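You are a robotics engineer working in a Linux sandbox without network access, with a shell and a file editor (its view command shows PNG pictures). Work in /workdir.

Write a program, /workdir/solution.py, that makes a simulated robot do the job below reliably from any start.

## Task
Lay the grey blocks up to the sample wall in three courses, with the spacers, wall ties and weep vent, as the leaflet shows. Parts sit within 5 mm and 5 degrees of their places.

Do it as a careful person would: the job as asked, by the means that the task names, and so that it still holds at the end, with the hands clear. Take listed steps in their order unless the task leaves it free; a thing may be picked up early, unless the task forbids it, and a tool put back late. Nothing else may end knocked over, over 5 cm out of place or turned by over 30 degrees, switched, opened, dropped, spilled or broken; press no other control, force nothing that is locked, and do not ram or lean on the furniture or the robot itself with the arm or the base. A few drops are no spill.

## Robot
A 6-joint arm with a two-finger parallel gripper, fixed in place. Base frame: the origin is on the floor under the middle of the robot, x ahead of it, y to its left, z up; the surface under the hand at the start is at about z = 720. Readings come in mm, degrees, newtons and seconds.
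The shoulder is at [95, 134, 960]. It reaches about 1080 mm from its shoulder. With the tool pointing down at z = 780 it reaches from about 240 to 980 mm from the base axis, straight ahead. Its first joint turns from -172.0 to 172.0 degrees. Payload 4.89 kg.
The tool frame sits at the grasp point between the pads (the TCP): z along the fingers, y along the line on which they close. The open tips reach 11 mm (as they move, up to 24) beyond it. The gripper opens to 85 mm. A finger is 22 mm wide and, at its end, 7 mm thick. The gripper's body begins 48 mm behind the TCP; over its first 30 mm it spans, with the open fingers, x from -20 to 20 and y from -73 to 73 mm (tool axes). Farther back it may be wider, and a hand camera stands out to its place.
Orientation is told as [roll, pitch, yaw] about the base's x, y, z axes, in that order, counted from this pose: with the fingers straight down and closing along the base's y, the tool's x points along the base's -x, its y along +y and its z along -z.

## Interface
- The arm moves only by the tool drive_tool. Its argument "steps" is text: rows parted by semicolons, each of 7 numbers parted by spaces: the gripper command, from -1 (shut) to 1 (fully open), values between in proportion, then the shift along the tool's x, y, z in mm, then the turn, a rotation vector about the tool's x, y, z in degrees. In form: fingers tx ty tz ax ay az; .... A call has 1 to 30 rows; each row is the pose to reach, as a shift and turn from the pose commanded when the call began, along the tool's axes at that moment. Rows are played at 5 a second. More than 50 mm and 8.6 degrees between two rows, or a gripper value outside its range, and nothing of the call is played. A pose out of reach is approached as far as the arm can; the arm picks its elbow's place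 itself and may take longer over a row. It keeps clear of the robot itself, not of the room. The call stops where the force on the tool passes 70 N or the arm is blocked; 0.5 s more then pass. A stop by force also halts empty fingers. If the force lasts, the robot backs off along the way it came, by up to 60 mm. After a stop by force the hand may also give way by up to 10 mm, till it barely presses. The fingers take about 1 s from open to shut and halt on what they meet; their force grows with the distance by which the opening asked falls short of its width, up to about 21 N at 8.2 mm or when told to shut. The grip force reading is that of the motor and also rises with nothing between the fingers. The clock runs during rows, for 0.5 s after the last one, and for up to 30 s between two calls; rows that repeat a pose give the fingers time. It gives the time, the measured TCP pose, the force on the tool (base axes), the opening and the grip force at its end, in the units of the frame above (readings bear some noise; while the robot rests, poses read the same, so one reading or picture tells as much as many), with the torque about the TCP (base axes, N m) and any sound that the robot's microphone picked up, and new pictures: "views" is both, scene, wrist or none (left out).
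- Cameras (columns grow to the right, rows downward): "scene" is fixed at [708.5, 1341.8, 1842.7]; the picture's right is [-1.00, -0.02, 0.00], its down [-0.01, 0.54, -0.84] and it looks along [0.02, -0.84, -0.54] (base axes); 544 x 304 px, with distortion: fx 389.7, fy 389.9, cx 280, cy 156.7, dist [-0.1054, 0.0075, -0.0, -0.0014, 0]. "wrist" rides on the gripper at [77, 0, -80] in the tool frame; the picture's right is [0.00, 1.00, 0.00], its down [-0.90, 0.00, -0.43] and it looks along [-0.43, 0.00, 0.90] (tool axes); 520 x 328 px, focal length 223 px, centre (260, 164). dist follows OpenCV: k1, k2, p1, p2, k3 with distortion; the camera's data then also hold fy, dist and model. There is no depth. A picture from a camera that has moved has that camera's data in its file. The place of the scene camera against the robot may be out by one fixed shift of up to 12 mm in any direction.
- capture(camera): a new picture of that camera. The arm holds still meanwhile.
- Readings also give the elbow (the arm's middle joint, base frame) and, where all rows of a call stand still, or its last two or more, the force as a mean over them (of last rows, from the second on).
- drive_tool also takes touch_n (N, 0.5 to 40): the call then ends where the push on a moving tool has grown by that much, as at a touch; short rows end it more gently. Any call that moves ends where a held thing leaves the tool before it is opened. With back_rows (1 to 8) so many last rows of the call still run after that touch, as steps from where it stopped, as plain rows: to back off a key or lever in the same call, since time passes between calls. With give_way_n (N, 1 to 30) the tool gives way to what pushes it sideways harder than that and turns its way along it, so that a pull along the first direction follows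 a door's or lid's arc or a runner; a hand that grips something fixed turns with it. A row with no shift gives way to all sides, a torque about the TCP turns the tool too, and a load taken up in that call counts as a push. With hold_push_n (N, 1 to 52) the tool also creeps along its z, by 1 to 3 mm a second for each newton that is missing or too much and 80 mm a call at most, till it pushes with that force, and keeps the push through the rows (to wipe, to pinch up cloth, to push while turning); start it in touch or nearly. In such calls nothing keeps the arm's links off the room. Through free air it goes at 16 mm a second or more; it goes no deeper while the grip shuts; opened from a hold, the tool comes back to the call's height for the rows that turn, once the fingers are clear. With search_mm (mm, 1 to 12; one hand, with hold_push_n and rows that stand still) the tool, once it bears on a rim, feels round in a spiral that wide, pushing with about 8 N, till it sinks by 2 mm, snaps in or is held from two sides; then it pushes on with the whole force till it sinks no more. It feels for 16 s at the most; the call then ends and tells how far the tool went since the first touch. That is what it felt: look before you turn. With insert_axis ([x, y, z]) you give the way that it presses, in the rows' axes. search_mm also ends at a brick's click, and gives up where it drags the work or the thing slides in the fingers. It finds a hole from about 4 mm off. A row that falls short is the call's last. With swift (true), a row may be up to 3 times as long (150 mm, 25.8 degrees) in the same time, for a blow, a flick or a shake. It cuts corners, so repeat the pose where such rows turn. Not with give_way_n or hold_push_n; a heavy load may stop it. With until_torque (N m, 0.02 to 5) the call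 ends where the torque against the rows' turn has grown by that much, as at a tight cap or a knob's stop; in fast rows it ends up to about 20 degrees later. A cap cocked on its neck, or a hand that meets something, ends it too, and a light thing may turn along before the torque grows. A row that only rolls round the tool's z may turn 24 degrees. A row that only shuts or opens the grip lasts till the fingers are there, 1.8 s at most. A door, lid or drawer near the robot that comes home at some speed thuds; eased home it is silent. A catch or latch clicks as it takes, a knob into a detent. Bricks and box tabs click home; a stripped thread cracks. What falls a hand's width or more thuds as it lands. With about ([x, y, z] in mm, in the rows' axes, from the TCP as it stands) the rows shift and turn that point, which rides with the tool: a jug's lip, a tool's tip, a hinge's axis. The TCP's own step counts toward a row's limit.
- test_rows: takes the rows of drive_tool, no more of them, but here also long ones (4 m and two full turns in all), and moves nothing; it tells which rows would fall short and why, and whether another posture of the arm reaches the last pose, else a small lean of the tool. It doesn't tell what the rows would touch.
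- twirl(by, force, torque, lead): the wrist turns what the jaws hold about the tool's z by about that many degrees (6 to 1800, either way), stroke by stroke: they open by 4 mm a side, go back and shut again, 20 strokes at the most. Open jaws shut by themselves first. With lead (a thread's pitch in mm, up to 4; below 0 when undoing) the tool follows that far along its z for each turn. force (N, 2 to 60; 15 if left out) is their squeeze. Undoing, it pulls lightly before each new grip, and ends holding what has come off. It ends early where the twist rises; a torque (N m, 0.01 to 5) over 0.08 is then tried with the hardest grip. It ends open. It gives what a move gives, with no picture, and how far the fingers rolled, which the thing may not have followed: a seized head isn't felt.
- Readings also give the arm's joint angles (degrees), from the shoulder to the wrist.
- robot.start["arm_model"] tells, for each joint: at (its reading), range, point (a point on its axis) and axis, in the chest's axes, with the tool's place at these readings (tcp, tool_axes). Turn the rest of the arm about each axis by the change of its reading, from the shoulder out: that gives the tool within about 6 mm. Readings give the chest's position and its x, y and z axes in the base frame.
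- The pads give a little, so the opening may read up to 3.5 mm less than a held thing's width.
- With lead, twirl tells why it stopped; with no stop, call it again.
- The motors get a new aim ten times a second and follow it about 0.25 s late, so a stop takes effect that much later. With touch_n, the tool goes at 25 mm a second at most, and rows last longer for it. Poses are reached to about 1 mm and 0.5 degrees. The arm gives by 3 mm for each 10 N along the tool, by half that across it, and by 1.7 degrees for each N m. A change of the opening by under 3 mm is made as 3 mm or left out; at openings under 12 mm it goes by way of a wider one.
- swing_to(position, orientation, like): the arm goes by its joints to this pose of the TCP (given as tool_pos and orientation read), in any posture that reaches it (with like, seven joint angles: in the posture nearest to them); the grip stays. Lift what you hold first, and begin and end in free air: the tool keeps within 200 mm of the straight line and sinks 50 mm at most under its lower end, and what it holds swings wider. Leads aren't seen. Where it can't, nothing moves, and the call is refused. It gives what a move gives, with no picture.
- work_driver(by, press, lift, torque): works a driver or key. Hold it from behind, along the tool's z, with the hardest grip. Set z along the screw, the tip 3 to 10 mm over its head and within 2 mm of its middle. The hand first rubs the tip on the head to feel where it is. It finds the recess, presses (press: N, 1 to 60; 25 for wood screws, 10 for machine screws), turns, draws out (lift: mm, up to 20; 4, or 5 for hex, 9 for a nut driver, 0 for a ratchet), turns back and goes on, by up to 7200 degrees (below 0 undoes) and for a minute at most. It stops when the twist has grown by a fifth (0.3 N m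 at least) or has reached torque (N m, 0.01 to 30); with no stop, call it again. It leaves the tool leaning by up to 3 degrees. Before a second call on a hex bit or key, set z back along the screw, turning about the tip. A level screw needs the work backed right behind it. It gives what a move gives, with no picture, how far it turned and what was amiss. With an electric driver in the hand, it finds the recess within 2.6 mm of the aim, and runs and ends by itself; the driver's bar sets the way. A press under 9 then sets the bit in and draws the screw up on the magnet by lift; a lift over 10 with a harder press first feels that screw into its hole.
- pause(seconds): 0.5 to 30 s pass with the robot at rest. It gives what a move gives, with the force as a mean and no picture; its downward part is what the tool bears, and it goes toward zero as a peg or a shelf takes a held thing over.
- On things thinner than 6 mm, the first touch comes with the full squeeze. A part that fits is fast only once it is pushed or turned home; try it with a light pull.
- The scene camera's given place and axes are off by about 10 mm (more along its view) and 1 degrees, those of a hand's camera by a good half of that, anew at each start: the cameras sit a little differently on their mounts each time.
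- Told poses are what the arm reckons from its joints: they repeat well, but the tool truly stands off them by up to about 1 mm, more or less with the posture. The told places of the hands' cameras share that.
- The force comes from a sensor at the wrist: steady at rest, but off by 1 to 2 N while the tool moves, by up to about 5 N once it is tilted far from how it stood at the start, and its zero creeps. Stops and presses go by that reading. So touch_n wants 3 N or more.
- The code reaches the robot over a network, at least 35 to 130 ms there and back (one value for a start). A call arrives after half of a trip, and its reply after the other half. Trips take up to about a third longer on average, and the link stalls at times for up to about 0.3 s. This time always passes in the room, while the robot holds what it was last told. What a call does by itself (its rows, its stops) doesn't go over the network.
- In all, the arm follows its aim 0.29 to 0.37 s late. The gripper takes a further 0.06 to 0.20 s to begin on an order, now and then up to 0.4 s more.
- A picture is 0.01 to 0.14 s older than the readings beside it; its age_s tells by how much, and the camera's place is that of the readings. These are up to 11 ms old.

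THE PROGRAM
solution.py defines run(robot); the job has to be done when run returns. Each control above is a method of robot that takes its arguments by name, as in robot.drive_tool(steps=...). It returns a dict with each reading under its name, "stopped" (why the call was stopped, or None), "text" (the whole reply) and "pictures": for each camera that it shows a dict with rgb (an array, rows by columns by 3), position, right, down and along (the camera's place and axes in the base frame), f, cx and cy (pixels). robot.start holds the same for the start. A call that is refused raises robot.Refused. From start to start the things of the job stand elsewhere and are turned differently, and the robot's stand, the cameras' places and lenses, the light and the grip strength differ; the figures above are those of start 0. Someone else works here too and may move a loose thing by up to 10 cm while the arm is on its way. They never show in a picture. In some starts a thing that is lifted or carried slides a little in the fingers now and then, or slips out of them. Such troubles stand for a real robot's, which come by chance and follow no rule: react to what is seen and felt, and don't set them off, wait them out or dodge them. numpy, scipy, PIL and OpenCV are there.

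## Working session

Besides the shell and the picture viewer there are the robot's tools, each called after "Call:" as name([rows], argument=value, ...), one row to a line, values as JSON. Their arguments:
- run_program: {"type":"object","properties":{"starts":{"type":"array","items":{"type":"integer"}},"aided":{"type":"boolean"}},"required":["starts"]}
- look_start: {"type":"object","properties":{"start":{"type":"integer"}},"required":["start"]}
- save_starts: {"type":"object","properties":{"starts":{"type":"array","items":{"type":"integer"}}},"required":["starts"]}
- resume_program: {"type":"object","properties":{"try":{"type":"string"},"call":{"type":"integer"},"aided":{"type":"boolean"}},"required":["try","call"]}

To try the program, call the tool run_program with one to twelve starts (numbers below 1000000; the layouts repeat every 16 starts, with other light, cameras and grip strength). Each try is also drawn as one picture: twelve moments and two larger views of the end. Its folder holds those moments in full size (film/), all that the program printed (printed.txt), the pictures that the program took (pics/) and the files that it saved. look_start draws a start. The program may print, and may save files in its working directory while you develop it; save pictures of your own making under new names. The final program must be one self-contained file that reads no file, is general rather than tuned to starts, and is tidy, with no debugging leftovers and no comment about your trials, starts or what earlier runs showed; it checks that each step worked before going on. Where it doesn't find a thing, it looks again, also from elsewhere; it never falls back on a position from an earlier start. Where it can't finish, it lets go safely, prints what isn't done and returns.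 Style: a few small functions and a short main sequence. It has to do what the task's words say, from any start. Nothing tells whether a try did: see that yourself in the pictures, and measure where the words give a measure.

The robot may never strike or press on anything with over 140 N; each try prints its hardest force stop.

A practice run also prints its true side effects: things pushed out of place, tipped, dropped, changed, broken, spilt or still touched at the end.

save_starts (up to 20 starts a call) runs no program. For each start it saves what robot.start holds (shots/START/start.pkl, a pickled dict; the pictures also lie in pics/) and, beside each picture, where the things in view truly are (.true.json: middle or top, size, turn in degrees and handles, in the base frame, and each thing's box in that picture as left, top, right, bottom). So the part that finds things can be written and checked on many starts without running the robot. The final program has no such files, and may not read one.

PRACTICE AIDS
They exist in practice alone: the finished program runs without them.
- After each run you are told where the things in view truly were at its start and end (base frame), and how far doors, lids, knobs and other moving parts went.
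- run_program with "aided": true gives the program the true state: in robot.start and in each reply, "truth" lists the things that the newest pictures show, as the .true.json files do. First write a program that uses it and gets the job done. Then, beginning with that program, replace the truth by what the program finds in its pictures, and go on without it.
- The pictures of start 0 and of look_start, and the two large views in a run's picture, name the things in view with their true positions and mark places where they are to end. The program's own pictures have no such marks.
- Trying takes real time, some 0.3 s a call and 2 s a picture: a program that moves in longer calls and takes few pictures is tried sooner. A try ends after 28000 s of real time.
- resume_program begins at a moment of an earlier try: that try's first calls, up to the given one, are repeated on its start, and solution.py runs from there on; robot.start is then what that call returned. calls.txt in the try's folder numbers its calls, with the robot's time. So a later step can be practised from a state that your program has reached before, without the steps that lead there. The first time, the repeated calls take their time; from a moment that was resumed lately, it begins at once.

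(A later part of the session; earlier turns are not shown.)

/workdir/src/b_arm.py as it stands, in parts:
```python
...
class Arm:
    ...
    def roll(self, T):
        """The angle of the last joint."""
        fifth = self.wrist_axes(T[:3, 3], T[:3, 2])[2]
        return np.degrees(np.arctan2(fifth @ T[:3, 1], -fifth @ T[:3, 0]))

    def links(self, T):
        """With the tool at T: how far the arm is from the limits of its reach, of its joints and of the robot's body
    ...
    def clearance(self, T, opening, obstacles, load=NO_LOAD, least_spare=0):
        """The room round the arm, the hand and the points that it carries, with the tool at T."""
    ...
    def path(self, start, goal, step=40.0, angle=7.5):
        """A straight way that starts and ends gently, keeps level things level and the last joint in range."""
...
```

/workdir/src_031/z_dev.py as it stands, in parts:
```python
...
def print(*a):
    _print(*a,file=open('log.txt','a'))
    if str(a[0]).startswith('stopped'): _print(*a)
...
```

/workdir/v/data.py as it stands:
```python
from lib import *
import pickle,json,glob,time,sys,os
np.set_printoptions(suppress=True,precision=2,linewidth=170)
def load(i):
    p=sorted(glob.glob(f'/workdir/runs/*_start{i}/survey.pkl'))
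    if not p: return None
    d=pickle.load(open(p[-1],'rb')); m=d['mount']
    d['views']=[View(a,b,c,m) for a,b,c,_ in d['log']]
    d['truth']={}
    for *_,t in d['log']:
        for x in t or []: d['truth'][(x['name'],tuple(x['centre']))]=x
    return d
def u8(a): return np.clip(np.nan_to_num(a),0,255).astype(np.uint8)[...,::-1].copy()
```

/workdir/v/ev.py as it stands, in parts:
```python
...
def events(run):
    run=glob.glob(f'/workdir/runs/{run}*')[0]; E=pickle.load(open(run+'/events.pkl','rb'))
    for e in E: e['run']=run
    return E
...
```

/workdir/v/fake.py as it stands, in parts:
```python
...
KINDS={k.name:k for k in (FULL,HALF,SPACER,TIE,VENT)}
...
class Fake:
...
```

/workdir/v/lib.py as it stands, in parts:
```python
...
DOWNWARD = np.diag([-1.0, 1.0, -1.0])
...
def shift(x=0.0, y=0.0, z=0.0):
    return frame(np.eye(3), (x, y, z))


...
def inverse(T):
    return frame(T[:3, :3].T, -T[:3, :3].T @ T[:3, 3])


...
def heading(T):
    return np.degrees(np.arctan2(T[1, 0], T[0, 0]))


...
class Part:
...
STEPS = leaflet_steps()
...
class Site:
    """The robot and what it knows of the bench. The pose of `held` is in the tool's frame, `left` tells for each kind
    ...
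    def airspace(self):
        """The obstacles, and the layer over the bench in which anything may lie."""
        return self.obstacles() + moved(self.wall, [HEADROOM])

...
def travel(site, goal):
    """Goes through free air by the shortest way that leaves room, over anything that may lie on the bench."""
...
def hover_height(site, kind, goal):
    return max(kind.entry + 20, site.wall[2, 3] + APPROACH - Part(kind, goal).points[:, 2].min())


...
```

Call:
run_program(starts=[97,99,100,103,105,106,107,108,109,111,112,114])

```text
start 97: the program ran to its end; ended at 2667 s after 1377 calls; force stops 1, the hardest at 78 N; side effects: none; picture: runs/033_start97/film.png
truly, at the start (base frame, mm): slim block middle [878.0, 170.0, 748.0], turned -130.0 degrees; slim block middle [231.0, -425.0, 748.0], turned 39.0 degrees; joint spacer middle [722.0, 84.0, 739.0], turned -125.0 degrees; joint spacer middle [879.0, -92.0, 739.0], turned -61.0 degrees; joint spacer middle [700.0, -71.0, 739.0], turned 49.0 degrees; joint spacer middle [604.0, -98.0, 739.0], turned -132.0 degrees; slim half block middle [433.0, -382.0, 748.0], turned -133.0 degrees; slim block middle [923.0, 80.0, 748.0], turned -138.0 degrees; slim half block middle [320.0, -489.0, 748.0], turned -78.0 degrees; joint spacer middle [664.0, 6.0, 739.0], turned 41.0 degrees; joint spacer middle [600.0, -211.0, 739.0], turned -172.0 degrees; joint spacer middle [483.0, -285.0, 739.0], turned -106.0 degrees; joint spacer middle [377.0, -323.0, 739.0], turned 4.0 degrees; slim block middle [999.0, 38.0, 748.0], turned -135.0 degrees; slim block middle [1009.0, -107.0, 748.0], turned 59.0 degrees; wall tie middle [448.0, -603.0, 740.0], turned 109.0 degrees
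truly, at the end (base frame, mm): slim block middle [721.0, -162.0, 756.0], turned -135.0 degrees; slim block middle [578.0, -306.0, 756.0], turned 46.0 degrees; joint spacer middle [627.0, -282.0, 804.0], turned -158.0 degrees; joint spacer middle [545.0, -339.0, 857.0], turned -102.0 degrees; joint spacer middle [754.0, -125.0, 857.0], turned -125.0 degrees; slim half block middle [755.0, -124.0, 823.0], turned -123.0 degrees; slim block middle [807.0, -193.0, 812.0], turned -134.0 degrees; slim half block middle [545.0, -341.0, 823.0], turned -139.0 degrees; joint spacer middle [674.0, -302.0, 857.0], turned 19.0 degrees; joint spacer middle [543.0, -341.0, 790.0], turned -170.0 degrees; joint spacer middle [671.0, -192.0, 806.0], turned -87.0 degrees; joint spacer middle [754.0, -195.0, 844.0], turned 69.0 degrees; slim block middle [546.0, -98.0, 748.0], turned -135.0 degrees; slim block middle [673.0, -247.0, 831.0], turned 67.0 degrees; wall tie middle [607.0, -335.0, 773.0], turned -135.0 degrees; wall tie middle [746.0, -197.0, 773.0], turned -128.0 degrees
stopped: the block could not be laid; not laid: block

start 99: the simulator could not run this start; take another

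start 100: the program ran to its end; ended at 1571 s after 637 calls; force stops 0; side effects: none; picture: runs/033_start100/film.png
truly, at the start (base frame, mm): slim block middle [887.0, 158.0, 748.0], turned 42.0 degrees; slim block middle [281.0, -462.0, 748.0], turned -131.0 degrees; joint spacer middle [735.0, -49.0, 739.0], turned 63.0 degrees; joint spacer middle [958.0, -183.0, 739.0], turned 165.0 degrees; joint spacer middle [434.0, -339.0, 739.0], turned 55.0 degrees; joint spacer middle [660.0, -149.0, 739.0], turned 144.0 degrees; slim half block middle [415.0, -482.0, 748.0], turned -140.0 degrees; slim block middle [895.0, 26.0, 748.0], turned 44.0 degrees; slim half block middle [330.0, -561.0, 748.0], turned 171.0 degrees; joint spacer middle [530.0, -193.0, 739.0], turned -168.0 degrees; joint spacer middle [551.0, -320.0, 739.0], turned 130.0 degrees; joint spacer middle [481.0, -410.0, 739.0], turned -150.0 degrees; joint spacer middle [601.0, -512.0, 739.0], turned 21.0 degrees; slim block middle [958.0, -30.0, 748.0], turned -131.0 degrees; slim block middle [1106.0, -177.0, 748.0], turned -138.0 degrees; wall tie middle [505.0, -589.0, 740.0], turned -135.0 degrees
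truly, at the end (base frame, mm): slim block middle [887.0, 158.0, 748.0], turned 42.0 degrees; slim block middle [281.0, -462.0, 748.0], turned -131.0 degrees; joint spacer middle [724.0, -230.0, 857.0], turned 63.0 degrees; joint spacer middle [580.0, -379.0, 857.0], turned 170.0 degrees; joint spacer middle [793.0, -160.0, 857.0], turned 144.0 degrees; slim half block middle [580.0, -378.0, 823.0], turned -134.0 degrees; slim block middle [688.0, -266.0, 823.0], turned 45.0 degrees; slim half block middle [794.0, -160.0, 823.0], turned -135.0 degrees; joint spacer middle [652.0, -300.0, 857.0], turned 34.0 degrees; slim block middle [759.0, -197.0, 756.0], turned -135.0 degrees; slim block middle [614.0, -341.0, 756.0], turned -135.0 degrees
stopped: the tie could not be laid; not laid: tie, block, block

start 103: the simulator could not run this start; take another

start 105: the simulator could not run this start; take another

start 106: the simulator could not run this start; take another

start 107: the program ran to its end; ended at 810 s after 417 calls; force stops 0; side effects: none; picture: runs/033_start107/film.png
truly, at the start (base frame, mm): slim block middle [842.0, 112.0, 748.0], turned 44.0 degrees; slim block middle [260.0, -454.0, 748.0], turned -132.0 degrees; joint spacer middle [930.0, -243.0, 739.0], turned 130.0 degrees; joint spacer middle [737.0, 1.0, 739.0], turned -141.0 degrees; joint spacer middle [684.0, -76.0, 739.0], turned -155.0 degrees; joint spacer middle [489.0, -347.0, 739.0], turned -37.0 degrees; slim half block middle [352.0, -501.0, 748.0], turned -171.0 degrees; slim block middle [873.0, 1.0, 748.0], turned -132.0 degrees; slim half block middle [286.0, -614.0, 748.0], turned -110.0 degrees; joint spacer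 middle [615.0, -228.0, 739.0], turned -122.0 degrees; joint spacer middle [531.0, -249.0, 739.0], turned 42.0 degrees; joint spacer middle [483.0, -468.0, 739.0], turned 41.0 degrees; joint spacer middle [445.0, -289.0, 739.0], turned -53.0 degrees; slim block middle [967.0, -57.0, 748.0], turned -134.0 degrees; slim block middle [1071.0, -204.0, 748.0], turned 104.0 degrees; wall tie middle [604.0, -682.0, 723.0], turned -67.0 degrees
truly, at the end (base frame, mm): slim block middle [650.0, -304.0, 823.0], turned 45.0 degrees; slim block middle [580.0, -375.0, 890.0], turned -136.0 degrees; joint spacer middle [543.0, -411.0, 857.0], turned 86.0 degrees; slim half block middle [758.0, -196.0, 823.0], turned -136.0 degrees; slim block middle [579.0, -377.0, 756.0], turned -135.0 degrees; slim half block middle [543.0, -412.0, 823.0], turned -135.0 degrees; joint spacer middle [615.0, -340.0, 857.0], turned 42.0 degrees; slim block middle [723.0, -232.0, 756.0], turned -135.0 degrees; slim block middle [722.0, -232.0, 890.0], turned 45.0 degrees; wall tie middle [608.0, -406.0, 773.0], turned -135.0 degrees; wall tie middle [680.0, -333.0, 840.0], turned -135.0 degrees; leaflet middle [885.0, -567.0, 973.0], turned -132.0 degrees

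start 108: the program ran to its end; ended at 930 s after 440 calls; force stops 0; side effects: none; picture: runs/033_start108/film.png
truly, at the start (base frame, mm): slim block middle [733.0, -34.0, 748.0], turned -136.0 degrees; slim block middle [160.0, -569.0, 748.0], turned 52.0 degrees; joint spacer middle [599.0, -118.0, 739.0], turned 68.0 degrees; joint spacer middle [690.0, -229.0, 739.0], turned 139.0 degrees; joint spacer middle [785.0, -328.0, 739.0], turned 98.0 degrees; joint spacer middle [395.0, -272.0, 739.0], turned -54.0 degrees; slim half block middle [280.0, -625.0, 748.0], turned -38.0 degrees; slim block middle [785.0, -113.0, 748.0], turned -126.0 degrees; slim half block middle [185.0, -715.0, 748.0], turned 82.0 degrees; joint spacer middle [433.0, -379.0, 739.0], turned 110.0 degrees; joint spacer middle [551.0, -297.0, 739.0], turned -156.0 degrees; joint spacer middle [251.0, -407.0, 739.0], turned -162.0 degrees; joint spacer middle [321.0, -484.0, 739.0], turned -88.0 degrees; slim block middle [877.0, -196.0, 748.0], turned 26.0 degrees; slim block middle [1023.0, -332.0, 748.0], turned 47.0 degrees; wall tie middle [496.0, -784.0, 723.0], turned 147.0 degrees
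truly, at the end (base frame, mm): slim block middle [544.0, -410.0, 823.0], turned -135.0 degrees; slim block middle [472.0, -482.0, 756.0], turned 45.0 degrees; joint spacer middle [508.0, -446.0, 857.0], turned 22.0 degrees; slim half block middle [651.0, -303.0, 823.0], turned 45.0 degrees; slim block middle [617.0, -337.0, 756.0], turned -135.0 degrees; slim half block middle [437.0, -516.0, 823.0], turned 44.0 degrees; joint spacer middle [580.0, -374.0, 857.0], turned 109.0 degrees; joint spacer middle [437.0, -517.0, 857.0], turned -88.0 degrees; slim block middle [616.0, -338.0, 890.0], turned 45.0 degrees; slim block middle [473.0, -481.0, 890.0], turned 45.0 degrees; wall tie middle [573.0, -440.0, 840.0], turned -135.0 degrees; wall tie middle [645.0, -367.0, 773.0], turned -135.0 degrees; wall tie middle [503.0, -512.0, 773.0], turned -135.0 degrees; weep vent middle [548.0, -412.0, 760.0], turned -136.0 degrees; leaflet middle [803.0, -650.0, 973.0], turned -136.0 degrees

start 109: the simulator could not run this start; take another

start 111: the simulator could not run this start; take another

start 112: the simulator could not run this start; take another

start 114: the simulator could not run this start; take another
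```

```bash
cd /workdir; df -h /workdir /tmp | cat; free -m; ls runs | tail -14; du -sh runs; python3 v/lg.py 033_start97 | sed 's/ ERR.*//' | cut -c1-170 | head -120
```

```text
Filesystem      Size  Used Avail Use% Mounted on
/dev/vda        252G  4.3G   77G   6% /
/dev/vda        252G  4.3G   77G   6% /
               total        used        free      shared  buff/cache   available
Mem:            3984         355        3649          13         208        3629
Swap:              0           0           0
031_start94
032_start85
033_start100
033_start103
033_start105
033_start106
033_start107
033_start108
033_start109
033_start111
033_start112
033_start114
033_start97
033_start99
2.8G	runs
== 033_start97 [1373 t2660]
   [45 t75] examine [0.48, 0.48] tie q0.50 at 346.0 332.2 31.2 | -0.1 -14.7 153.1 d -0.9 -0.1 -1.2 -0.1 0.4 0.0
   [45] survey B(-414,-
   [45 t75] plan set aside spacer [ 20. -52.   0.] cost 7.9 open 76 tilt 0 to [-240. -110.    0.]
   [101 t210] examine [0.51, 0.51] vent q0.53 at 290.0 100.7 4.2 | 0.3 -0.2 90.4 d -0.2 0.3 -0.1 0.5 -0.3 0.3
   [113 t244] down stoppe[ 0.1 -0.1 -5.8]
   118 confirm vent q0.39 at -0.2 7.2 7.7 | 0.0 0.0 89.8 d 1.2 0.4 -0.3 0.0 0.0 -0.2
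   [193 t412] examine [0.48, 0.48] tie q0.50 at 346.1 332.3 31.5 | -0.4 -14.8 153.0 d 0.0 -0.2 0.2 -0.3 -0.1 -0.1
   [217 t474] examine [0.57, 0.58] tie q0.59 at 453.1 95.4 35.4 | -0.3 0.2 -26.3 d 0.3 0.4 -2.3 0.4 1.0 0.1
   [217 t474] plan lay tie [453.  95.  35.] cost 14.1 open 46 tilt 0 to [102.  95.  68.]
   [364 t786] examine [0.57, 0.57, 0.27] tie q0.59 at 495.0 152.5 36.0 | 0.3 -0.6 90.2 d -0.1 -0.1 1.1 0.3 -0.7 0.2
   looking again: stopped in row 18: the force on the tool passed its limit at 78 N (the readings are from after the stop); the 
   [437] survey B(-2,-1
   [449 t974] down stoppe[-0.7 -0.2 -6.3]
   451 held block q0.49 at 99.5 -0.2 148.0 | 0.3 5.1 -0.2 d -2.8 -0.3 0.3 0.0 5.0 -0.0
   [456 t983] down stoppe[-1.3  0.  -6.5]
   458 held block q0.42 at 100.7 0.5 148.3 | -0.0 4.1 0.3 d -1.5 0.4 0.3 -0.2 4.1 0.5
   [463 t992] down stoppe[-1.5 -0.3 -6.7]
   465 held block q0.41 at 100.5 2.2 148.1 | 0.3 4.2 -0.1 d -1.5 0.3 -0.0 0.1 4.0 -0.1
   [470 t1001] down stopp[-2.1  0.6 -6.6]
   472 held block q0.37 at 99.3 -1.4 148.1 | 0.6 4.8 -0.3 d -2.9 -0.4 -0.2 0.2 4.7 -0.7
   474 held block q0.39 at 101.0 0.2 166.7 | -0.0 0.4 0.4 d -0.2 0.2 -0.1 0.1 0.1 0.3
   [477 t1014] down stopp[-2.  -0.5 -6.1]
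   479 held block q0.36 at 102.8 -0.5 148.1 | -0.1 4.3 -0.2 d -1.0 0.2 0.2 0.0 4.9 -0.2
   [484 t1028] down stopp[-2.7 -0.1 -6.3]
   486 held block q0.41 at 94.7 0.0 149.7 | 0.5 9.6 0.1 d -4.9 -0.0 1.6 0.1 9.8 -0.0
   488 held block q0.26 at 108.9 0.8 164.9 | -0.1 -4.5 0.2 d 7.7 0.1 -2.0 0.2 -4.6 0.3
   looking again: the block has slid too far in the fingers
   491 held block q0.33 at 104.4 0.3 193.3 | -0.2 -0.1 0.7 d 2.9 0.0 0.7 -0.0 -0.1 0.7
   493 held block q0.25 at -0.2 -169.5 67.6 | 0.0 -3.3 -0.0 d 1.2 -0.0 -3.4 -0.2 -3.6 -0.1
   [519] survey B(-2,-1
   [531 t1131] down stopp[ 0.1  0.2 -6.2]
   533 held block q0.51 at 99.9 -0.1 147.7 | 0.0 4.3 0.4 d -1.5 -0.3 0.2 -0.2 3.9 0.2
   [538 t1140] down stopp[ 0.4  0.2 -6.6]
   540 held block q0.5 at 99.4 -0.2 148.1 | -0.0 4.5 0.2 d -2.1 0.1 0.0 0.1 4.3 0.0
   [545 t1149] down stopp[ 1.   0.6 -7.2]
   547 held block q0.52 at 99.5 1.7 148.0 | 0.1 4.9 0.3 d -2.4 0.2 -0.5 0.1 5.1 -0.0
   [552 t1158] down stopp[ 1.9  0.6 -6.8]
   554 held block q0.53 at 100.3 -2.5 147.8 | -0.2 4.6 0.1 d -1.8 -0.1 -0.8 -0.2 4.4 0.3
   561 held block q0.5 at 104.0 0.7 146.8 | 0.3 3.9 -0.3 d -2.4 0.1 -0.0 -0.0 4.5 -0.1
   [566 t1176] down stopp[ 3.1 -0.2 -6. ]
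   568 held block q0.54 at 97.2 0.7 148.6 | -0.3 5.0 0.1 d -3.0 0.1 0.2 0.0 5.6 0.2
   looking again: the block does not go into its place
   [615] survey B(-1,-1
   [627 t1295] down stopp[-1.6  0.5 -7.7]
   629 held block q0.45 at 99.3 0.2 149.1 | -0.5 6.2 0.0 d -3.3 -0.2 -0.2 -0.6 6.1 0.2
   [634 t1304] down stopp[-2.8 -0.1 -6.7]
   636 held block q0.45 at 101.9 0.3 148.7 | 0.3 4.4 0.5 d -1.7 0.4 0.4 0.3 4.7 0.5
   [641 t1313] down stopp[-2.1  0.2 -8. ]
   643 held block q0.42 at 99.9 2.3 149.8 | -0.1 5.3 0.4 d -2.4 0.1 0.2 -0.0 5.6 0.1
   [648 t1322] down stopp[-3.7  0.7 -6.3]
   650 held block q0.37 at 102.5 -1.0 148.6 | 0.9 4.2 -0.2 d -0.8 0.1 -0.0 0.6 4.6 0.2
   652 held block q0.34 at 100.0 -0.3 166.4 | 0.1 0.2 0.3 d -0.3 -0.1 -0.3 0.2 -0.1 -0.1
   657 held block q0.32 at 104.8 0.9 147.5 | 0.2 3.6 -0.6 d -1.2 0.2 -0.0 0.1 4.0 -0.3
   659 held block q0.36 at 100.0 -0.6 167.1 | 0.3 0.5 -0.2 d 0.4 0.1 -0.2 0.3 -0.1 -0.4
   [662 t1351] down stopp[-3.9  0.3 -7.1]
   664 held block q0.41 at 95.4 -0.6 150.9 | -0.1 9.2 0.1 d -4.9 -0.7 1.2 -0.3 9.6 0.1
   666 held block q0.29 at 104.3 0.3 164.4 | 0.2 -2.3 -0.3 d 3.6 0.1 -2.5 0.0 -2.5 -0.3
   looking again: the block has slid too far in the fingers
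   669 held block q0.29 at 104.3 0.5 189.9 | 0.4 -2.2 -0.2 d 3.1 0.2 -2.5 0.2 -2.4 -0.2
   671 held block q0.3 at -6.5 -170.6 57.7 | -0.0 8.1 0.0 d -6.0 0.5 -13.7 0.1 7.8 -0.1
   [697] survey B(-2,-1
   [709 t1459] down stopp[ 2.  -0.2 -7.2]
   711 held block q0.53 at 100.7 -0.3 148.8 | -0.4 5.3 -0.0 d -2.4 -0.5 0.3 -0.4 5.4 0.1
   [716 t1469] down stopp[ 2.4 -1.  -7.1]
   718 held block q0.52 at 100.5 0.4 148.5 | 0.1 5.1 -0.1 d -2.7 -0.1 -0.4 0.2 5.3 -0.0
   [723 t1478] down stopp[ 2.8 -0.8 -7.5]
   725 held block q0.5 at 101.0 3.1 148.1 | 0.1 4.6 0.2 d -1.9 0.2 -1.2 -0.0 4.7 0.1
   [730 t1487] down stopp[ 2.8 -1.1 -6.3]
   732 held block q0.51 at 100.3 -1.4 148.3 | 0.1 4.9 -0.3 d -2.5 -0.3 -0.1 0.0 5.5 -0.2
   [737 t1497] down stopp[ 3.6 -0.6 -5.6]
   [744 t1506] down stopp[ 3.9  0.3 -7.2]
   746 held block q0.49 at 98.2 -0.8 148.2 | -0.2 5.0 0.1 d -1.8 -0.1 -1.5 0.1 5.2 0.1
   [751 t1515] down stopp[ 6.8 -0.6 -7. ]
   753 held block q0.5 at 100.8 3.4 150.2 | -0.2 3.6 -0.5 d -2.6 -0.2 -1.0 -0.2 3.6 -0.2
   [758 t1524] down stopp[ 8.6 -0.4 -8.6]
   760 held block q0.46 at 99.8 -3.2 151.3 | 0.1 4.5 -0.2 d -3.4 -0.2 -2.6 0.1 4.3 0.1
   looking again: the block does not go into its place
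   [793] survey B(-1,-1
   [805 t1626] down stopp[-0.1 -0.5 -7.8]
   807 held block q0.55 at 102.2 0.2 148.3 | -0.1 4.7 -0.2 d -1.7 -0.0 -0.6 -0.1 4.8 0.0
   [812 t1636] down stopp[ 0.3  1.  -8.8]
   814 held block q0.52 at 101.3 0.4 149.6 | -0.4 5.6 -0.2 d -2.0 -0.3 -0.8 -0.3 6.0 0.0
   [819 t1645] down stopp[ 1.5 -0.5 -7.7]
   821 held block q0.49 at 98.8 1.8 148.6 | 0.4 4.9 0.2 d -2.8 -0.1 -0.8 -0.0 5.2 0.1
   [826 t1654] down stopp[ 0.6 -0.1 -8.2]
   828 held block q0.44 at 100.5 -2.0 149.1 | 0.2 4.9 0.5 d -1.3 -0.2 -0.6 -0.1 5.3 0.2
   [833 t1662] down stopp[-1.8  0.6 -7.9]
   [854 t1689] down stopp[ -5.8   0.2 -14. ]
   856 held block q0.37 at 102.1 -2.8 156.4 | 0.4 1.2 -0.1 d -0.6 -0.1 -0.3 0.2 1.7 0.3
   858 held block q0.39 at 100.7 -0.3 166.8 | -0.1 0.4 -0.1 d -0.2 0.1 -0.2 0.1 -0.1 -0.1
   looking again: the block does not go into its place
   861 held block q0.39 at 100.2 -0.3 192.6 | -0.1 0.4 0.2 d -0.2 0.2 0.4 -0.0 0.0 0.3
   863 held block q0.37 at 1.5 -170.7 69.8 | 0.0 0.1 0.1 d 0.4 -0.2 0.1 -0.1 0.0 -0.1
   [889] survey B(-1,-1
   [901 t1796] down stopp[-1.4  0.4 -8.5]
   903 held block q0.5 at 100.5 -0.7 149.8 | 0.6 5.7 -0.1 d -2.6 -0.4 -0.1 0.1 6.0 -0.4
   [908 t1805] down stopp[-0.5  0.1 -8.4]
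   910 held block q0.51 at 100.9 -0.2 149.4 | -0.3 5.8 -0.2 d -2.1 -0.0 -0.5 -0.2 6.1 0.1
   [915 t1814] down stopp[ 1.2 -0.1 -9. ]
   917 held block q0.49 at 100.1 1.8 149.4 | -0.3 5.7 -0.1 d -2.9 -0.1 -1.0 -0.2 5.9 0.2
   [922 t1824] down stopp[ 1.7  0.  -7.5]
   924 held block q0.5 at 103.3 -2.3 149.2 | 0.2 3.6 -0.2 d -0.8 -0.2 0.1 0.2 4.2 0.0
   931 held block q0.48 at 104.4 -0.2 146.0 | 0.2 3.3 -0.6 d -1.9 -0.3 -0.7 0.0 4.2 -0.0
   [936 t1841] down stopp[ 1.3  0.  -8.1]
   938 held block q0.5 at 97.7 0.7 148.2 | 0.1 5.0 0.5 d -2.7 0.6 -1.4 0.1 5.4 0.5
   [943 t1850] down stopp[ 3.3  0.2 -7.8]
   945 held block q0.5 at 100.3 3.6 149.3 | 0.3 5.6 -0.4 d -2.9 0.5 -0.7 0.2 6.1 -0.2
   [950 t1859] down stopp[  5.3   0.  -14.4]
   looking again: the block does not go into its place
   [985] survey B(0,-16
   990 confirm block q0.38 at 1.1 -169.1 0.0 | 0.0 0.0 -0.7 d 0.0 -0.2 0.0 0.0 0.0 -0.4
   994 held block q0.39 at 101.0 0.5 174.7 | -0.3 0.2 -0.0 d -0.4 -0.1 -0.1 -0.3 0.3 0.0
   [997 t1958] down stopp[-4.1 -0.6 -6.7]
   999 held block q0.34 at 101.1 -0.7 150.2 | -0.2 5.7 -0.4 d -2.2 -0.1 1.0 -0.1 6.1 -0.1
   1001 held block q0.31 at 99.7 0.4 166.6 | 0.0 0.3 0.4 d -0.0 -0.1 -0.3 -0.1 -0.1 0.2
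   [1004 t1972] down stop[-3.2 -0.5 -6.9]
   1006 held block q0.46 at 94.8 -0.8 151.6 | -0.5 8.5 -0.1 d -6.9 -0.0 2.6 -0.2 8.7 -0.1
   1008 held block q0.34 at 99.8 1.8 166.0 | 0.8 0.5 -0.5 d -1.8 0.3 -0.7 0.4 0.6 -0.4
   looking again: the block has slid too far in the fingers
```

View /workdir/runs/033_start97/film.png

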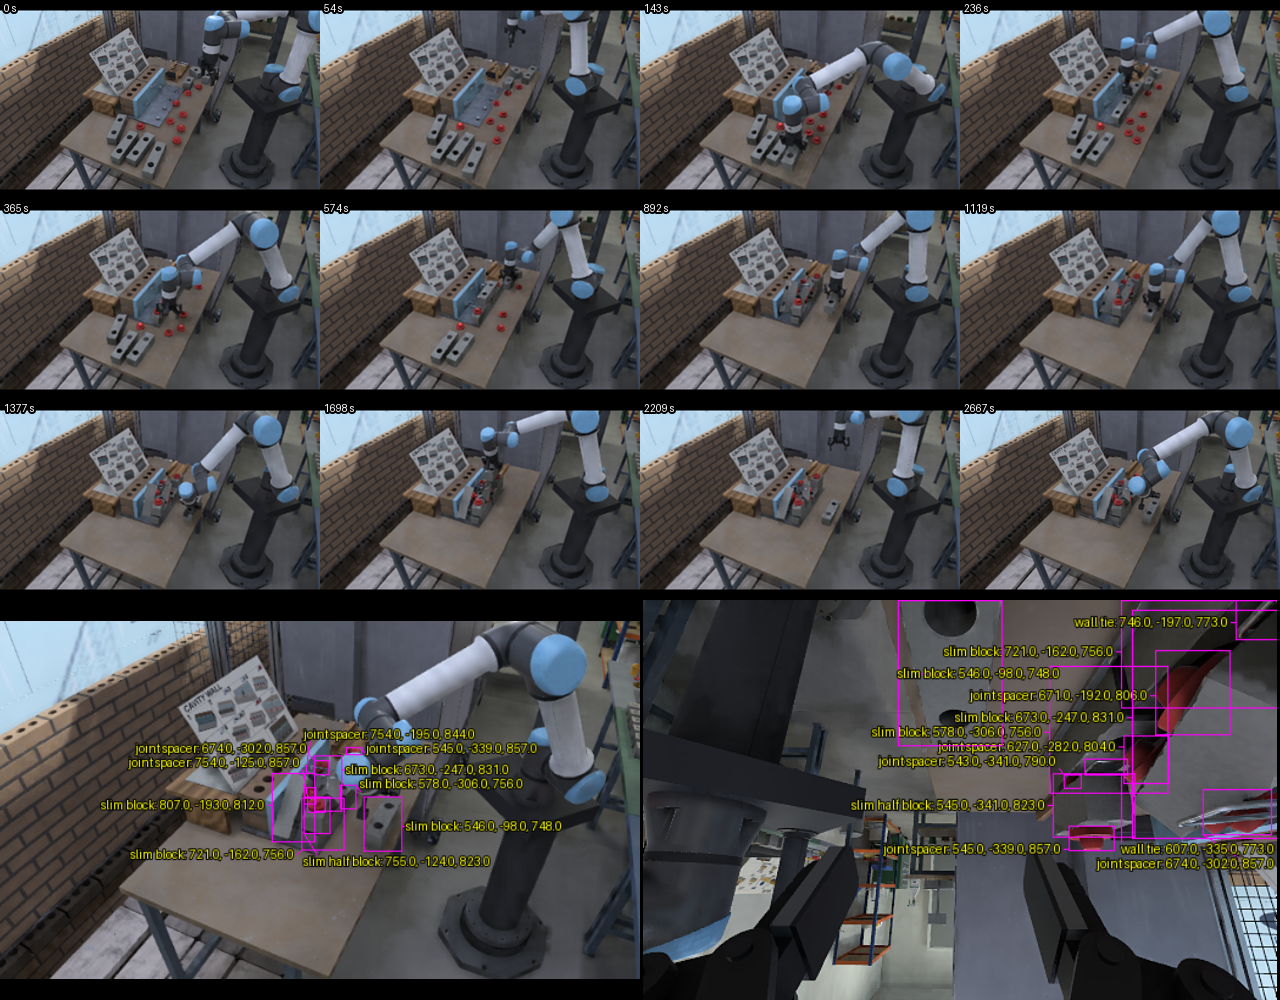

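```bash
cd /workdir && grep -n -B22 -A3 "passed its limit" runs/033_start97/log.txt | cut -c1-260; sed -n '385,415p' runs/033_start97/calls.txt; for s in 99 103 105 106 109 111 112 114; do ls -la runs/033_start$s | head -8; done
```

```text
139-[358 t773] confirm spacer q0.39 at 152.4 -0.5 117.8 | 0.0 0.0 90.0 d -0.5 -0.0 0.0 0.0 0.0 -0.0
140-[364 t786] examine [0.57, 0.57, 0.27] tie q0.59 at 495.0 152.5 36.0 | 0.3 -0.6 90.2 d -0.1 -0.1 1.1 0.3 -0.7 0.2
141-[364 t786] plan lay tie [495. 153.  36.] cost 5.3 open 63 tilt 16 to [  0.  95. 134.]
142-[366 t800] confirm tie q0.57 at 495.3 152.9 36.0 | 0.3 -0.6 90.0 d 0.4 -0.3 -0.0 -0.0 -0.0 -0.2
143-[369 t806] confirm tie q0.54 at 495.5 152.8 36.0 | 0.3 -0.6 90.1 d -0.2 -0.2 0.0 0.0 0.0 0.1
144-[370 t808] shut 36.4 of 37
145-[373 t818] held tie q0.36 at 0.2 95.3 185.7 | -0.9 0.7 89.5 d -0.8 -0.2 0.2 -0.8 1.0 -0.2
146-[376 t824] down stopped in row 3: the force on the tool changed by as much a [-0.6  0.2 -1.8]
147-[378 t826] held tie q0.48 at -0.0 95.8 134.4 | 0.2 0.3 90.4 d 1.0 -0.3 -1.8 -0.1 0.4 0.2
148-[381 t830] confirm tie q0.58 at -0.3 96.0 134.5 | 0.0 0.0 90.3 d 1.3 0.3 0.3 0.0 0.0 0.3
149-[381 t830] plan lay block [-414.  -30.    0.] cost 3.0 open 65 tilt 0 to [-102.    0.  141.]
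150-[383 t835] confirm block q0.52 at -413.7 -29.8 0.0 | 0.0 0.0 177.1 d -0.4 0.1 0.0 0.0 0.0 0.1
151-[386 t840] confirm block q0.54 at -413.8 -29.7 0.0 | 0.0 0.0 177.1 d 0.0 -0.1 0.0 0.0 0.0 0.0
152-[387 t843] shut 56.0 of 56
153-[390 t851] held block q0.50 at -101.6 -1.8 175.3 | -0.3 -0.0 -180.0 d -0.1 0.6 -0.4 0.0 -0.0 0.3
154-[393 t857] down stopped in row 3: the force on the tool changed by as much a [-0.   0.2 -0.2]
155-[395 t858] held block q0.55 at -101.6 -0.3 141.8 | 0.3 0.1 179.9 d -0.0 0.1 0.2 0.2 0.1 -0.2
156-[398 t862] confirm block q0.48 at -102.0 0.0 142.0 | 0.0 0.0 -179.9 d 0.4 -0.0 0.7 0.0 0.0 0.1
157-[398 t862] plan lay block [-438.   54.    0.] cost 3.6 open 82 tilt 10 to [102.   0. 141.]
158-[400 t866] confirm block q0.49 at -438.2 53.5 0.0 | 0.0 0.0 0.6 d 0.2 -0.3 0.0 0.0 0.0 0.3
159-[403 t872] confirm block q0.47 at -437.5 53.7 0.0 | 0.0 0.0 0.7 d 0.6 0.2 0.0 0.0 0.0 0.1
160-[404 t874] shut 56.0 of 56
161:looking again: stopped in row 18: the force on the tool passed its limit at 78 N (the readings are from after the stop); the commanded pose is now the measured one
162-[409 t884] held block q0.50 at -169.8 -89.7 187.4 | 4.3 -1.3 7.6 d -1.4 -0.3 0.8 -0.2 0.9 -0.4
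163-[411 t892] held block q0.41 at 0.9 -170.5 70.2 | -0.1 -0.5 0.1 d 1.6 -0.5 -0.7 0.0 -0.4 0.2
164-[414 t898] down stopped in row 3: the force on the tool changed by as much a [-0.2 -0.7  0. ]
385 840.5 s drive_tool
386 840.8 s capture
387 843.3 s drive_tool
388 846.3 s drive_tool
389 851.2 s drive_tool
390 851.5 s capture
391 853.3 s drive_tool
392 854.8 s drive_tool
393 856.9 s drive_tool
394 858.2 s drive_tool
395 858.5 s capture
396 860.3 s drive_tool
397 862.0 s drive_tool
398 862.4 s capture
399 866.5 s drive_tool
400 866.8 s capture
401 868.4 s drive_tool
402 871.6 s drive_tool
403 871.9 s capture
404 874.0 s drive_tool
405 876.3 s drive_tool
406 880.9 s drive_tool
407 882.2 s drive_tool
408 883.8 s drive_tool
409 884.1 s capture
410 891.6 s drive_tool
411 892.5 s capture
412 894.5 s drive_tool
413 896.0 s drive_tool
414 898.1 s drive_tool
415 899.4 s drive_tool
total 96
drwxr-xr-x  4 agent agent  4096 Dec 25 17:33 .
drwxr-xr-x 91 agent agent  4096 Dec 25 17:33 ..
drwxr-xr-x  2 agent agent  4096 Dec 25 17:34 .link
drwxr-xr-x  2 agent agent  4096 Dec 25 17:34 pics
-rw-r--r--  1 agent agent     0 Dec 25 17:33 printed.txt
-rw-r--r--  1 agent agent 78014 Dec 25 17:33 solution.py
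total 96
drwxr-xr-x  4 agent agent  4096 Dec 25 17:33 .
drwxr-xr-x 91 agent agent  4096 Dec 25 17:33 ..
drwxr-xr-x  2 agent agent  4096 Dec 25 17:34 .link
drwxr-xr-x  2 agent agent  4096 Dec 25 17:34 pics
-rw-r--r--  1 agent agent     0 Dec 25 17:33 printed.txt
-rw-r--r--  1 agent agent 78014 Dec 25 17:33 solution.py
total 96
drwxr-xr-x  4 agent agent  4096 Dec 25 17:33 .
drwxr-xr-x 91 agent agent  4096 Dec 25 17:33 ..
drwxr-xr-x  2 agent agent  4096 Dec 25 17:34 .link
drwxr-xr-x  2 agent agent  4096 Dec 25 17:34 pics
-rw-r--r--  1 agent agent     0 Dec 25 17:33 printed.txt
-rw-r--r--  1 agent agent 78014 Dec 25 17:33 solution.py
total 96
drwxr-xr-x  4 agent agent  4096 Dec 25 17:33 .
drwxr-xr-x 91 agent agent  4096 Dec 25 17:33 ..
drwxr-xr-x  2 agent agent  4096 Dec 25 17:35 .link
drwxr-xr-x  2 agent agent  4096 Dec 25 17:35 pics
-rw-r--r--  1 agent agent     0 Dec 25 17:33 printed.txt
-rw-r--r--  1 agent agent 78014 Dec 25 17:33 solution.py
total 96
drwxr-xr-x  4 agent agent  4096 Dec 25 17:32 .
drwxr-xr-x 91 agent agent  4096 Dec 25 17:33 ..
drwxr-xr-x  2 agent agent  4096 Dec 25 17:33 .link
drwxr-xr-x  2 agent agent  4096 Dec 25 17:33 pics
-rw-r--r--  1 agent agent     0 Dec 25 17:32 printed.txt
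-rw-r--r--  1 agent agent 78014 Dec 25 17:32 solution.py
total 96
drwxr-xr-x  4 agent agent  4096 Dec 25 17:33 .
drwxr-xr-x 91 agent agent  4096 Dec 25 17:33 ..
drwxr-xr-x  2 agent agent  4096 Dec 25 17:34 .link
drwxr-xr-x  2 agent agent  4096 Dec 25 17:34 pics
-rw-r--r--  1 agent agent     0 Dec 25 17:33 printed.txt
-rw-r--r--  1 agent agent 78014 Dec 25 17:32 solution.py
total 96
drwxr-xr-x  4 agent agent  4096 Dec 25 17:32 .
drwxr-xr-x 91 agent agent  4096 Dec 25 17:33 ..
drwxr-xr-x  2 agent agent  4096 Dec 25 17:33 .link
drwxr-xr-x  2 agent agent  4096 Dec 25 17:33 pics
-rw-r--r--  1 agent agent     0 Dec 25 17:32 printed.txt
-rw-r--r--  1 agent agent 78014 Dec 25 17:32 solution.py
total 96
drwxr-xr-x  4 agent agent  4096 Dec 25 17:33 .
drwxr-xr-x 91 agent agent  4096 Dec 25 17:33 ..
drwxr-xr-x  2 agent agent  4096 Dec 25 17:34 .link
drwxr-xr-x  2 agent agent  4096 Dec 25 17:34 pics
-rw-r--r--  1 agent agent     0 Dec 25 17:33 printed.txt
-rw-r--r--  1 agent agent 78014 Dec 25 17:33 solution.py
```

```bash
cd /workdir && python3 v/lg.py 033_start100 | sed 's/ ERR.*//' | cut -c1-200 | head -70
```

```text
== 033_start100 stopped: the
   [39] survey B(-357,-
   [56 t97] plan slide block [-362.  232.    0.] cost 19.2 open 85 tilt 27 to [-420.   70.    0.]
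   66 confirm block q0.14 at -415.5 77.4 0.0 | 0.0 0.0 177.9 d -4.1 -7.6 0.0 0.0 0.0 1.1
   looking again: the block is not where it was
   [94 t206] examine [0.51, 0.52, 0.34] tie q0.53 at 526.0 217.1 31.6 | -1.5 3.0 61.4 d -0.3 -0.4 1.8 0.5 -1.3 -0.2
   [94] survey B(-356,-
   99 confirm block q0.27 at -414.0 94.8 0.0 | 0.0 0.0 174.3 d 0.9 -0.1 0.0 0.0 0.0 -0.1
   [117 t265] examine [0.58, 0.58] vent q0.60 at 290.1 100.3 3.9 | -0.2 -0.2 89.8 d -0.2 0.1 -0.7 -0.1 -0.1 -0.2
   looking again: stopped in row 7: the held thing left the tool; the commanded pose is now the measured one
   [198] survey B(-357,
   [238 t526] examine [0.6, 0.6, 0.26] tie q0.62 at 355.0 151.4 35.8 | -0.1 -0.2 90.0 d -0.4 0.1 0.6 -0.1 -0.2 0.1
   248 held tie q0.31 at -102.8 93.9 120.1 | 1.4 2.5 90.4 d -1.0 0.9 0.4 1.8 2.7 0.2
   253 held tie q0.38 at -101.3 95.3 67.3 | 0.7 0.7 90.2 d 1.2 -0.1 -3.4 0.8 0.5 0.0
   [262 t591] examine [0.62, 0.61] tie q0.64 at 424.9 151.6 35.8 | 0.0 -0.0 90.0 d -0.1 0.3 0.9 0.0 -0.0 0.0
   288 held block q0.52 at 0.2 1.4 102.7 | 0.7 0.3 0.2 d -0.1 0.1 -5.5 0.4 0.2 0.1
   [406 t866] examine [0.49, 0.5, 0.3] tie q0.51 at 525.7 217.0 32.3 | -1.8 3.1 61.3 d -0.5 -0.2 -0.2 -0.7 0.3 -0.2
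   [406 t866] plan lay tie [526. 217.  32.] cost 12.1 open 63 tilt 12 to [  0.  95. 134.]
   looking again: stopped in row 25: the held thing left the tool; the commanded pose is now the measured one
   [436] survey B(-444,
   looking again: the tie cannot be taken where it lies
   [456] survey B(-445,
   looking again: the tie cannot be taken where it lies
   [476] survey B(-444,
   looking again: the tie cannot be taken where it lies
   stopped: the tie could not be laid; not laid: tie, block, block
   min q {'block': 0.14, 'vent': 0.5, 'spacer': 0.29, 'tie': 0.31, 'half block': 0.49}
```

```bash
cd /workdir/v && ls ../runs/033_start97 ../runs/033_start97/film | head -40; cat > t45.py <<'EOF'
from fake import *
from ev import events,views_of
E=events('033_start97'); e=[e for e in E if e['n']==403][0]
r=Fake(1); site=Site(r); r.site=site; site.wall=e['wall']; site.rack=e['rack']; site.mount=e['mount']
site.loose=[Part(KINDS[n],T) for n,T in e['loose']]; site.laid=[Part(KINDS[n],T) for n,T in e['laid']]
print(len(site.laid),len(site.loose))
tool=e['views'][0][1]; W=inverse(site.wall)
T=shift(z=70)@tool
site.arm.reply=r.r=dict(r.r,tool_pos=T[:3,3],orientation=Rotation.from_matrix(T[:3,:3]@DOWNWARD.T).as_euler('xyz',degrees=True),opening=56)
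site.arm.asked=0; site.held=Part(FULL,inverse(tool)@e['T'])
goal=site.wall@STEPS[18][1]
G=shift(z=hover_height(site,FULL,goal))@goal@inverse(site.held.pose)
ob=site.airspace()
def go(*stops):
    k=0
    for a,b in zip((site.arm.tool,*stops),stops):
        print('leg')
        for T in site.arm.path(a,b,28):
            k+=1; H=W@T@site.held.pose
            print(k,H[:3,3].round(),round(heading(H)),round(site.arm.clearance(T,0,ob,site.held.points,-5),1),round(site.arm.clearance(T,56,ob),1),round(site.arm.links(T)[0],1),round(site.arm.roll(T)))
site.go=go
travel(site,G)
e=[e for e in E if e['n']==409][0]; print((W@e['T']).round(1))
EOF
python3 t45.py
```

```text
../runs/033_start97:
calls.txt
events.pkl
film
film.png
log.txt
pics
printed.txt
solution.py

../runs/033_start97/film:
00_0s.png
01_54s.png
02_143s.png
03_236s.png
04_365s.png
05_574s.png
06_892s.png
07_1119s.png
08_1377s.png
09_1698s.png
10_2209s.png
11_2667s.png
18 0
leg
1 [-428.   45.   73.] 1 15.9 35.7 18.0 -53
2 [-410.   28.   79.] 1 21.9 41.8 42.2 -54
3 [-392.   11.   85.] 1 28.0 47.8 61.6 -54
4 [-373.   -6.   91.] 1 34.0 53.9 61.5 -54
5 [-355.  -22.   97.] 1 40.1 45.0 61.5 -55
6 [-336.  -39.  103.] 1 33.1 33.1 61.4 -55
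7 [-318.  -56.  109.] 1 22.3 27.6 61.4 -55
8 [-300.  -73.  115.] 1 16.5 35.1 61.3 -56
9 [-290.  -82.  118.] 1 24.5 42.6 61.2 -56
10 [-290.  -82.  118.] 1 24.5 42.6 61.2 -56
leg
11 [-277.  -82.  121.] 1 25.1 44.6 61.1 -57
12 [-251.  -84.  125.] 1 26.3 27.3 60.8 -59
13 [-225.  -85.  130.] 1 14.8 7.1 60.6 -61
14 [-199.  -86.  135.] 1 18.7 0.7 60.3 -63
15 [-173.  -87.  139.] 0 23.0 5.5 60.1 -65
16 [-147.  -88.  144.] 0 27.5 10.3 59.8 -67
17 [-120.  -90.  149.] 0 32.0 15.1 59.6 -69
18 [-94. -91. 153.] 0 34.5 20.0 59.3 -71
19 [-68. -92. 158.] 0 35.9 24.6 59.1 -74
20 [-42. -93. 163.] 0 37.3 26.6 59.0 -77
21 [-16. -95. 167.] 0 38.6 28.8 58.8 -79
22 [ 10. -96. 172.] 0 39.9 32.2 58.7 -82
23 [ 36. -97. 177.] 0 41.2 43.1 58.7 -85
24 [ 62. -98. 181.] 0 42.4 63.5 58.6 -88
25 [ 89. -99. 186.] 0 43.6 77.6 58.6 -91
26 [ 102. -100.  188.] 0 45.2 82.4 58.7 -93
27 [ 102. -100.  188.] 0 45.2 82.4 58.7 -93
leg
28 [105. -90. 185.] 0 36.3 72.1 58.7 -93
29 [113. -69. 179.] 0 24.7 53.2 58.7 -94
30 [117. -58. 175.] 0 25.1 45.3 58.7 -94
31 [117. -58. 175.] 0 25.1 45.3 58.7 -94
leg
32 [114. -48. 175.] 0 21.9 44.9 58.7 -94
33 [109. -29. 175.] 0 17.4 47.4 58.7 -93
34 [104. -10. 175.] 0 12.4 50.9 58.7 -93
35 [102.   0. 175.] 0 9.8 52.6 58.7 -92
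36 [102.   0. 175.] 0 9.8 52.6 58.7 -92
[[   1.    -0.1   -0.  -169.8]
 [   0.1    1.    -0.1  -89.7]
 [   0.     0.1    1.   187.4]
 [   0.     0.     0.     1. ]]
```

```bash
cd /workdir && sed -n '/\[406 t866\] examine/,$p' runs/033_start100/log.txt | cut -c1-250 | head -30; sed -n '1,22p' runs/033_start100/log.txt | cut -c1-200
```

```text
[406 t866] examine [0.49, 0.5, 0.3] tie q0.51 at 525.7 217.0 32.3 | -1.8 3.1 61.3 d -0.5 -0.2 -0.2 -0.7 0.3 -0.2
[406 t866] plan lay tie [526. 217.  32.] cost 12.1 open 63 tilt 12 to [  0.  95. 134.]
[408 t880] confirm tie q0.44 at 526.0 216.7 32.3 | -1.8 3.1 61.3 d -0.2 -0.4 -0.0 0.0 0.0 -0.1
[411 t885] confirm tie q0.37 at 525.7 216.3 32.3 | -1.8 3.1 61.6 d -0.5 0.1 -0.0 -0.0 -0.0 0.3
[412 t888] shut 36.3 of 37
looking again: stopped in row 25: the held thing left the tool; the commanded pose is now the measured one
[436 t931] survey block(-444,-159), block(424,-150), tie(75,89,t55)
looking again: the tie cannot be taken where it lies
[456 t991] survey block(-445,-159), block(423,-150), tie(71,85,t56)
looking again: the tie cannot be taken where it lies
[476 t1055] survey block(-444,-159), block(424,-150), tie(-61,89,t56)
looking again: the tie cannot be taken where it lies
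[496 t1116] survey block(-444,-159), block(424,-150), tie(-45,99,t55)
looking again: the tie cannot be taken where it lies
[516 t1173] survey block(-444,-159), block(423,-150), tie(71,105,t56)
looking again: the tie cannot be taken where it lies
[536 t1231] survey block(-444,-159), block(423,-150), tie(-41,84,t55)
looking again: the tie cannot be taken where it lies
[556 t1289] survey block(-444,-159), block(423,-150), tie(64,82,t55)
looking again: the tie cannot be taken where it lies
[576 t1352] survey block(-444,-159), block(424,-150), tie(-44,96,t56)
looking again: the tie cannot be taken where it lies
[596 t1416] survey block(-444,-159), block(424,-150), tie(66,100,t56)
looking again: the tie cannot be taken where it lies
[616 t1479] survey block(-444,-159), block(424,-150), tie(75,88,t56)
looking again: the tie cannot be taken where it lies
[636 t1541] survey block(-444,-160), block(423,-150), tie(68,99,t56)
looking again: the tie cannot be taken where it lies
stopped: the tie could not be laid; not laid: tie, block, block
[39 t61] survey block(-357,-60), block(-444,-159), block(-361,24), block(424,-150), block(-362,232), half block(458,-45), half block(342,-41), vent(290,101), tie(355,152), tie(425,151), spacer(-190,-1
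[39 t61] plan lay block [-361.   24.    0.] cost 2.9 open 65 tilt 0 to [-103.    0.    8.]
[41 t66] confirm block q0.58 at -361.8 24.1 0.0 | 0.0 0.0 4.5 d -0.5 -0.0 0.0 0.0 0.0 -0.0
[44 t71] confirm block q0.55 at -361.5 23.8 0.0 | 0.0 0.0 4.4 d 0.3 -0.4 0.0 0.0 0.0 -0.0
[45 t74] shut 55.9 of 56
[48 t81] held block q0.50 at -103.2 0.5 68.6 | 0.4 0.3 0.1 d -0.3 -0.3 -0.5 0.2 0.0 0.1
[51 t87] down stopped in row 3: the force on the tool changed by as much a [-0.1  0.8  0.3]
[53 t89] held block q0.51 at -102.1 0.6 8.2 | -0.1 -0.4 0.1 d 0.5 -0.4 0.5 -0.2 -0.5 -0.0
[56 t97] confirm block q0.53 at -102.0 0.7 7.2 | 0.0 0.0 -0.3 d 0.6 0.7 -0.8 0.0 0.0 -0.3
[56 t97] plan slide block [-362.  232.    0.] cost 19.2 open 85 tilt 27 to [-420.   70.    0.]
[58 t104] confirm block q0.56 at -362.0 231.5 0.0 | 0.0 0.0 176.9 d 0.1 0.5 0.0 0.0 0.0 0.1
[61 t109] confirm block q0.53 at -362.0 231.7 0.0 | 0.0 0.0 176.9 d 0.0 -0.2 0.0 0.0 0.0 -0.0
[62 t111] shut 66.5 of 68
[66 t124] confirm block q0.14 at -415.5 77.4 0.0 | 0.0 0.0 177.9 d -4.1 -7.6 0.0 0.0 0.0 1.1
looking again: the block is not where it was
[94 t206] examine [0.51, 0.52, 0.34] tie q0.53 at 526.0 217.1 31.6 | -1.5 3.0 61.4 d -0.3 -0.4 1.8 0.5 -1.3 -0.2
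[94 t206] survey block(-356,-60), block(-444,-159), block(-413,94), block(424,-150), half block(458,-45), half block(342,-41), vent(290,101), tie(355,152), tie(425,151), spacer(-190,-120), spacer(-67,
[94 t206] plan lay block [-413.   94.    0.] cost 10.3 open 82 tilt 30 to [103.   0.   8.]
[96 t222] confirm block q0.48 at -413.1 94.6 0.0 | 0.0 0.0 174.4 d 0.1 -0.3 0.0 0.0 0.0 0.0
[99 t228] confirm block q0.27 at -414.0 94.8 0.0 | 0.0 0.0 174.3 d 0.9 -0.1 0.0 0.0 0.0 -0.1
[100 t230] shut 55.9 of 56
[103 t239] held block q0.42 at 103.1 -2.8 68.6 | 0.4 1.2 179.4 d -0.9 -0.1 -1.0 0.0 1.2 -0.1
```

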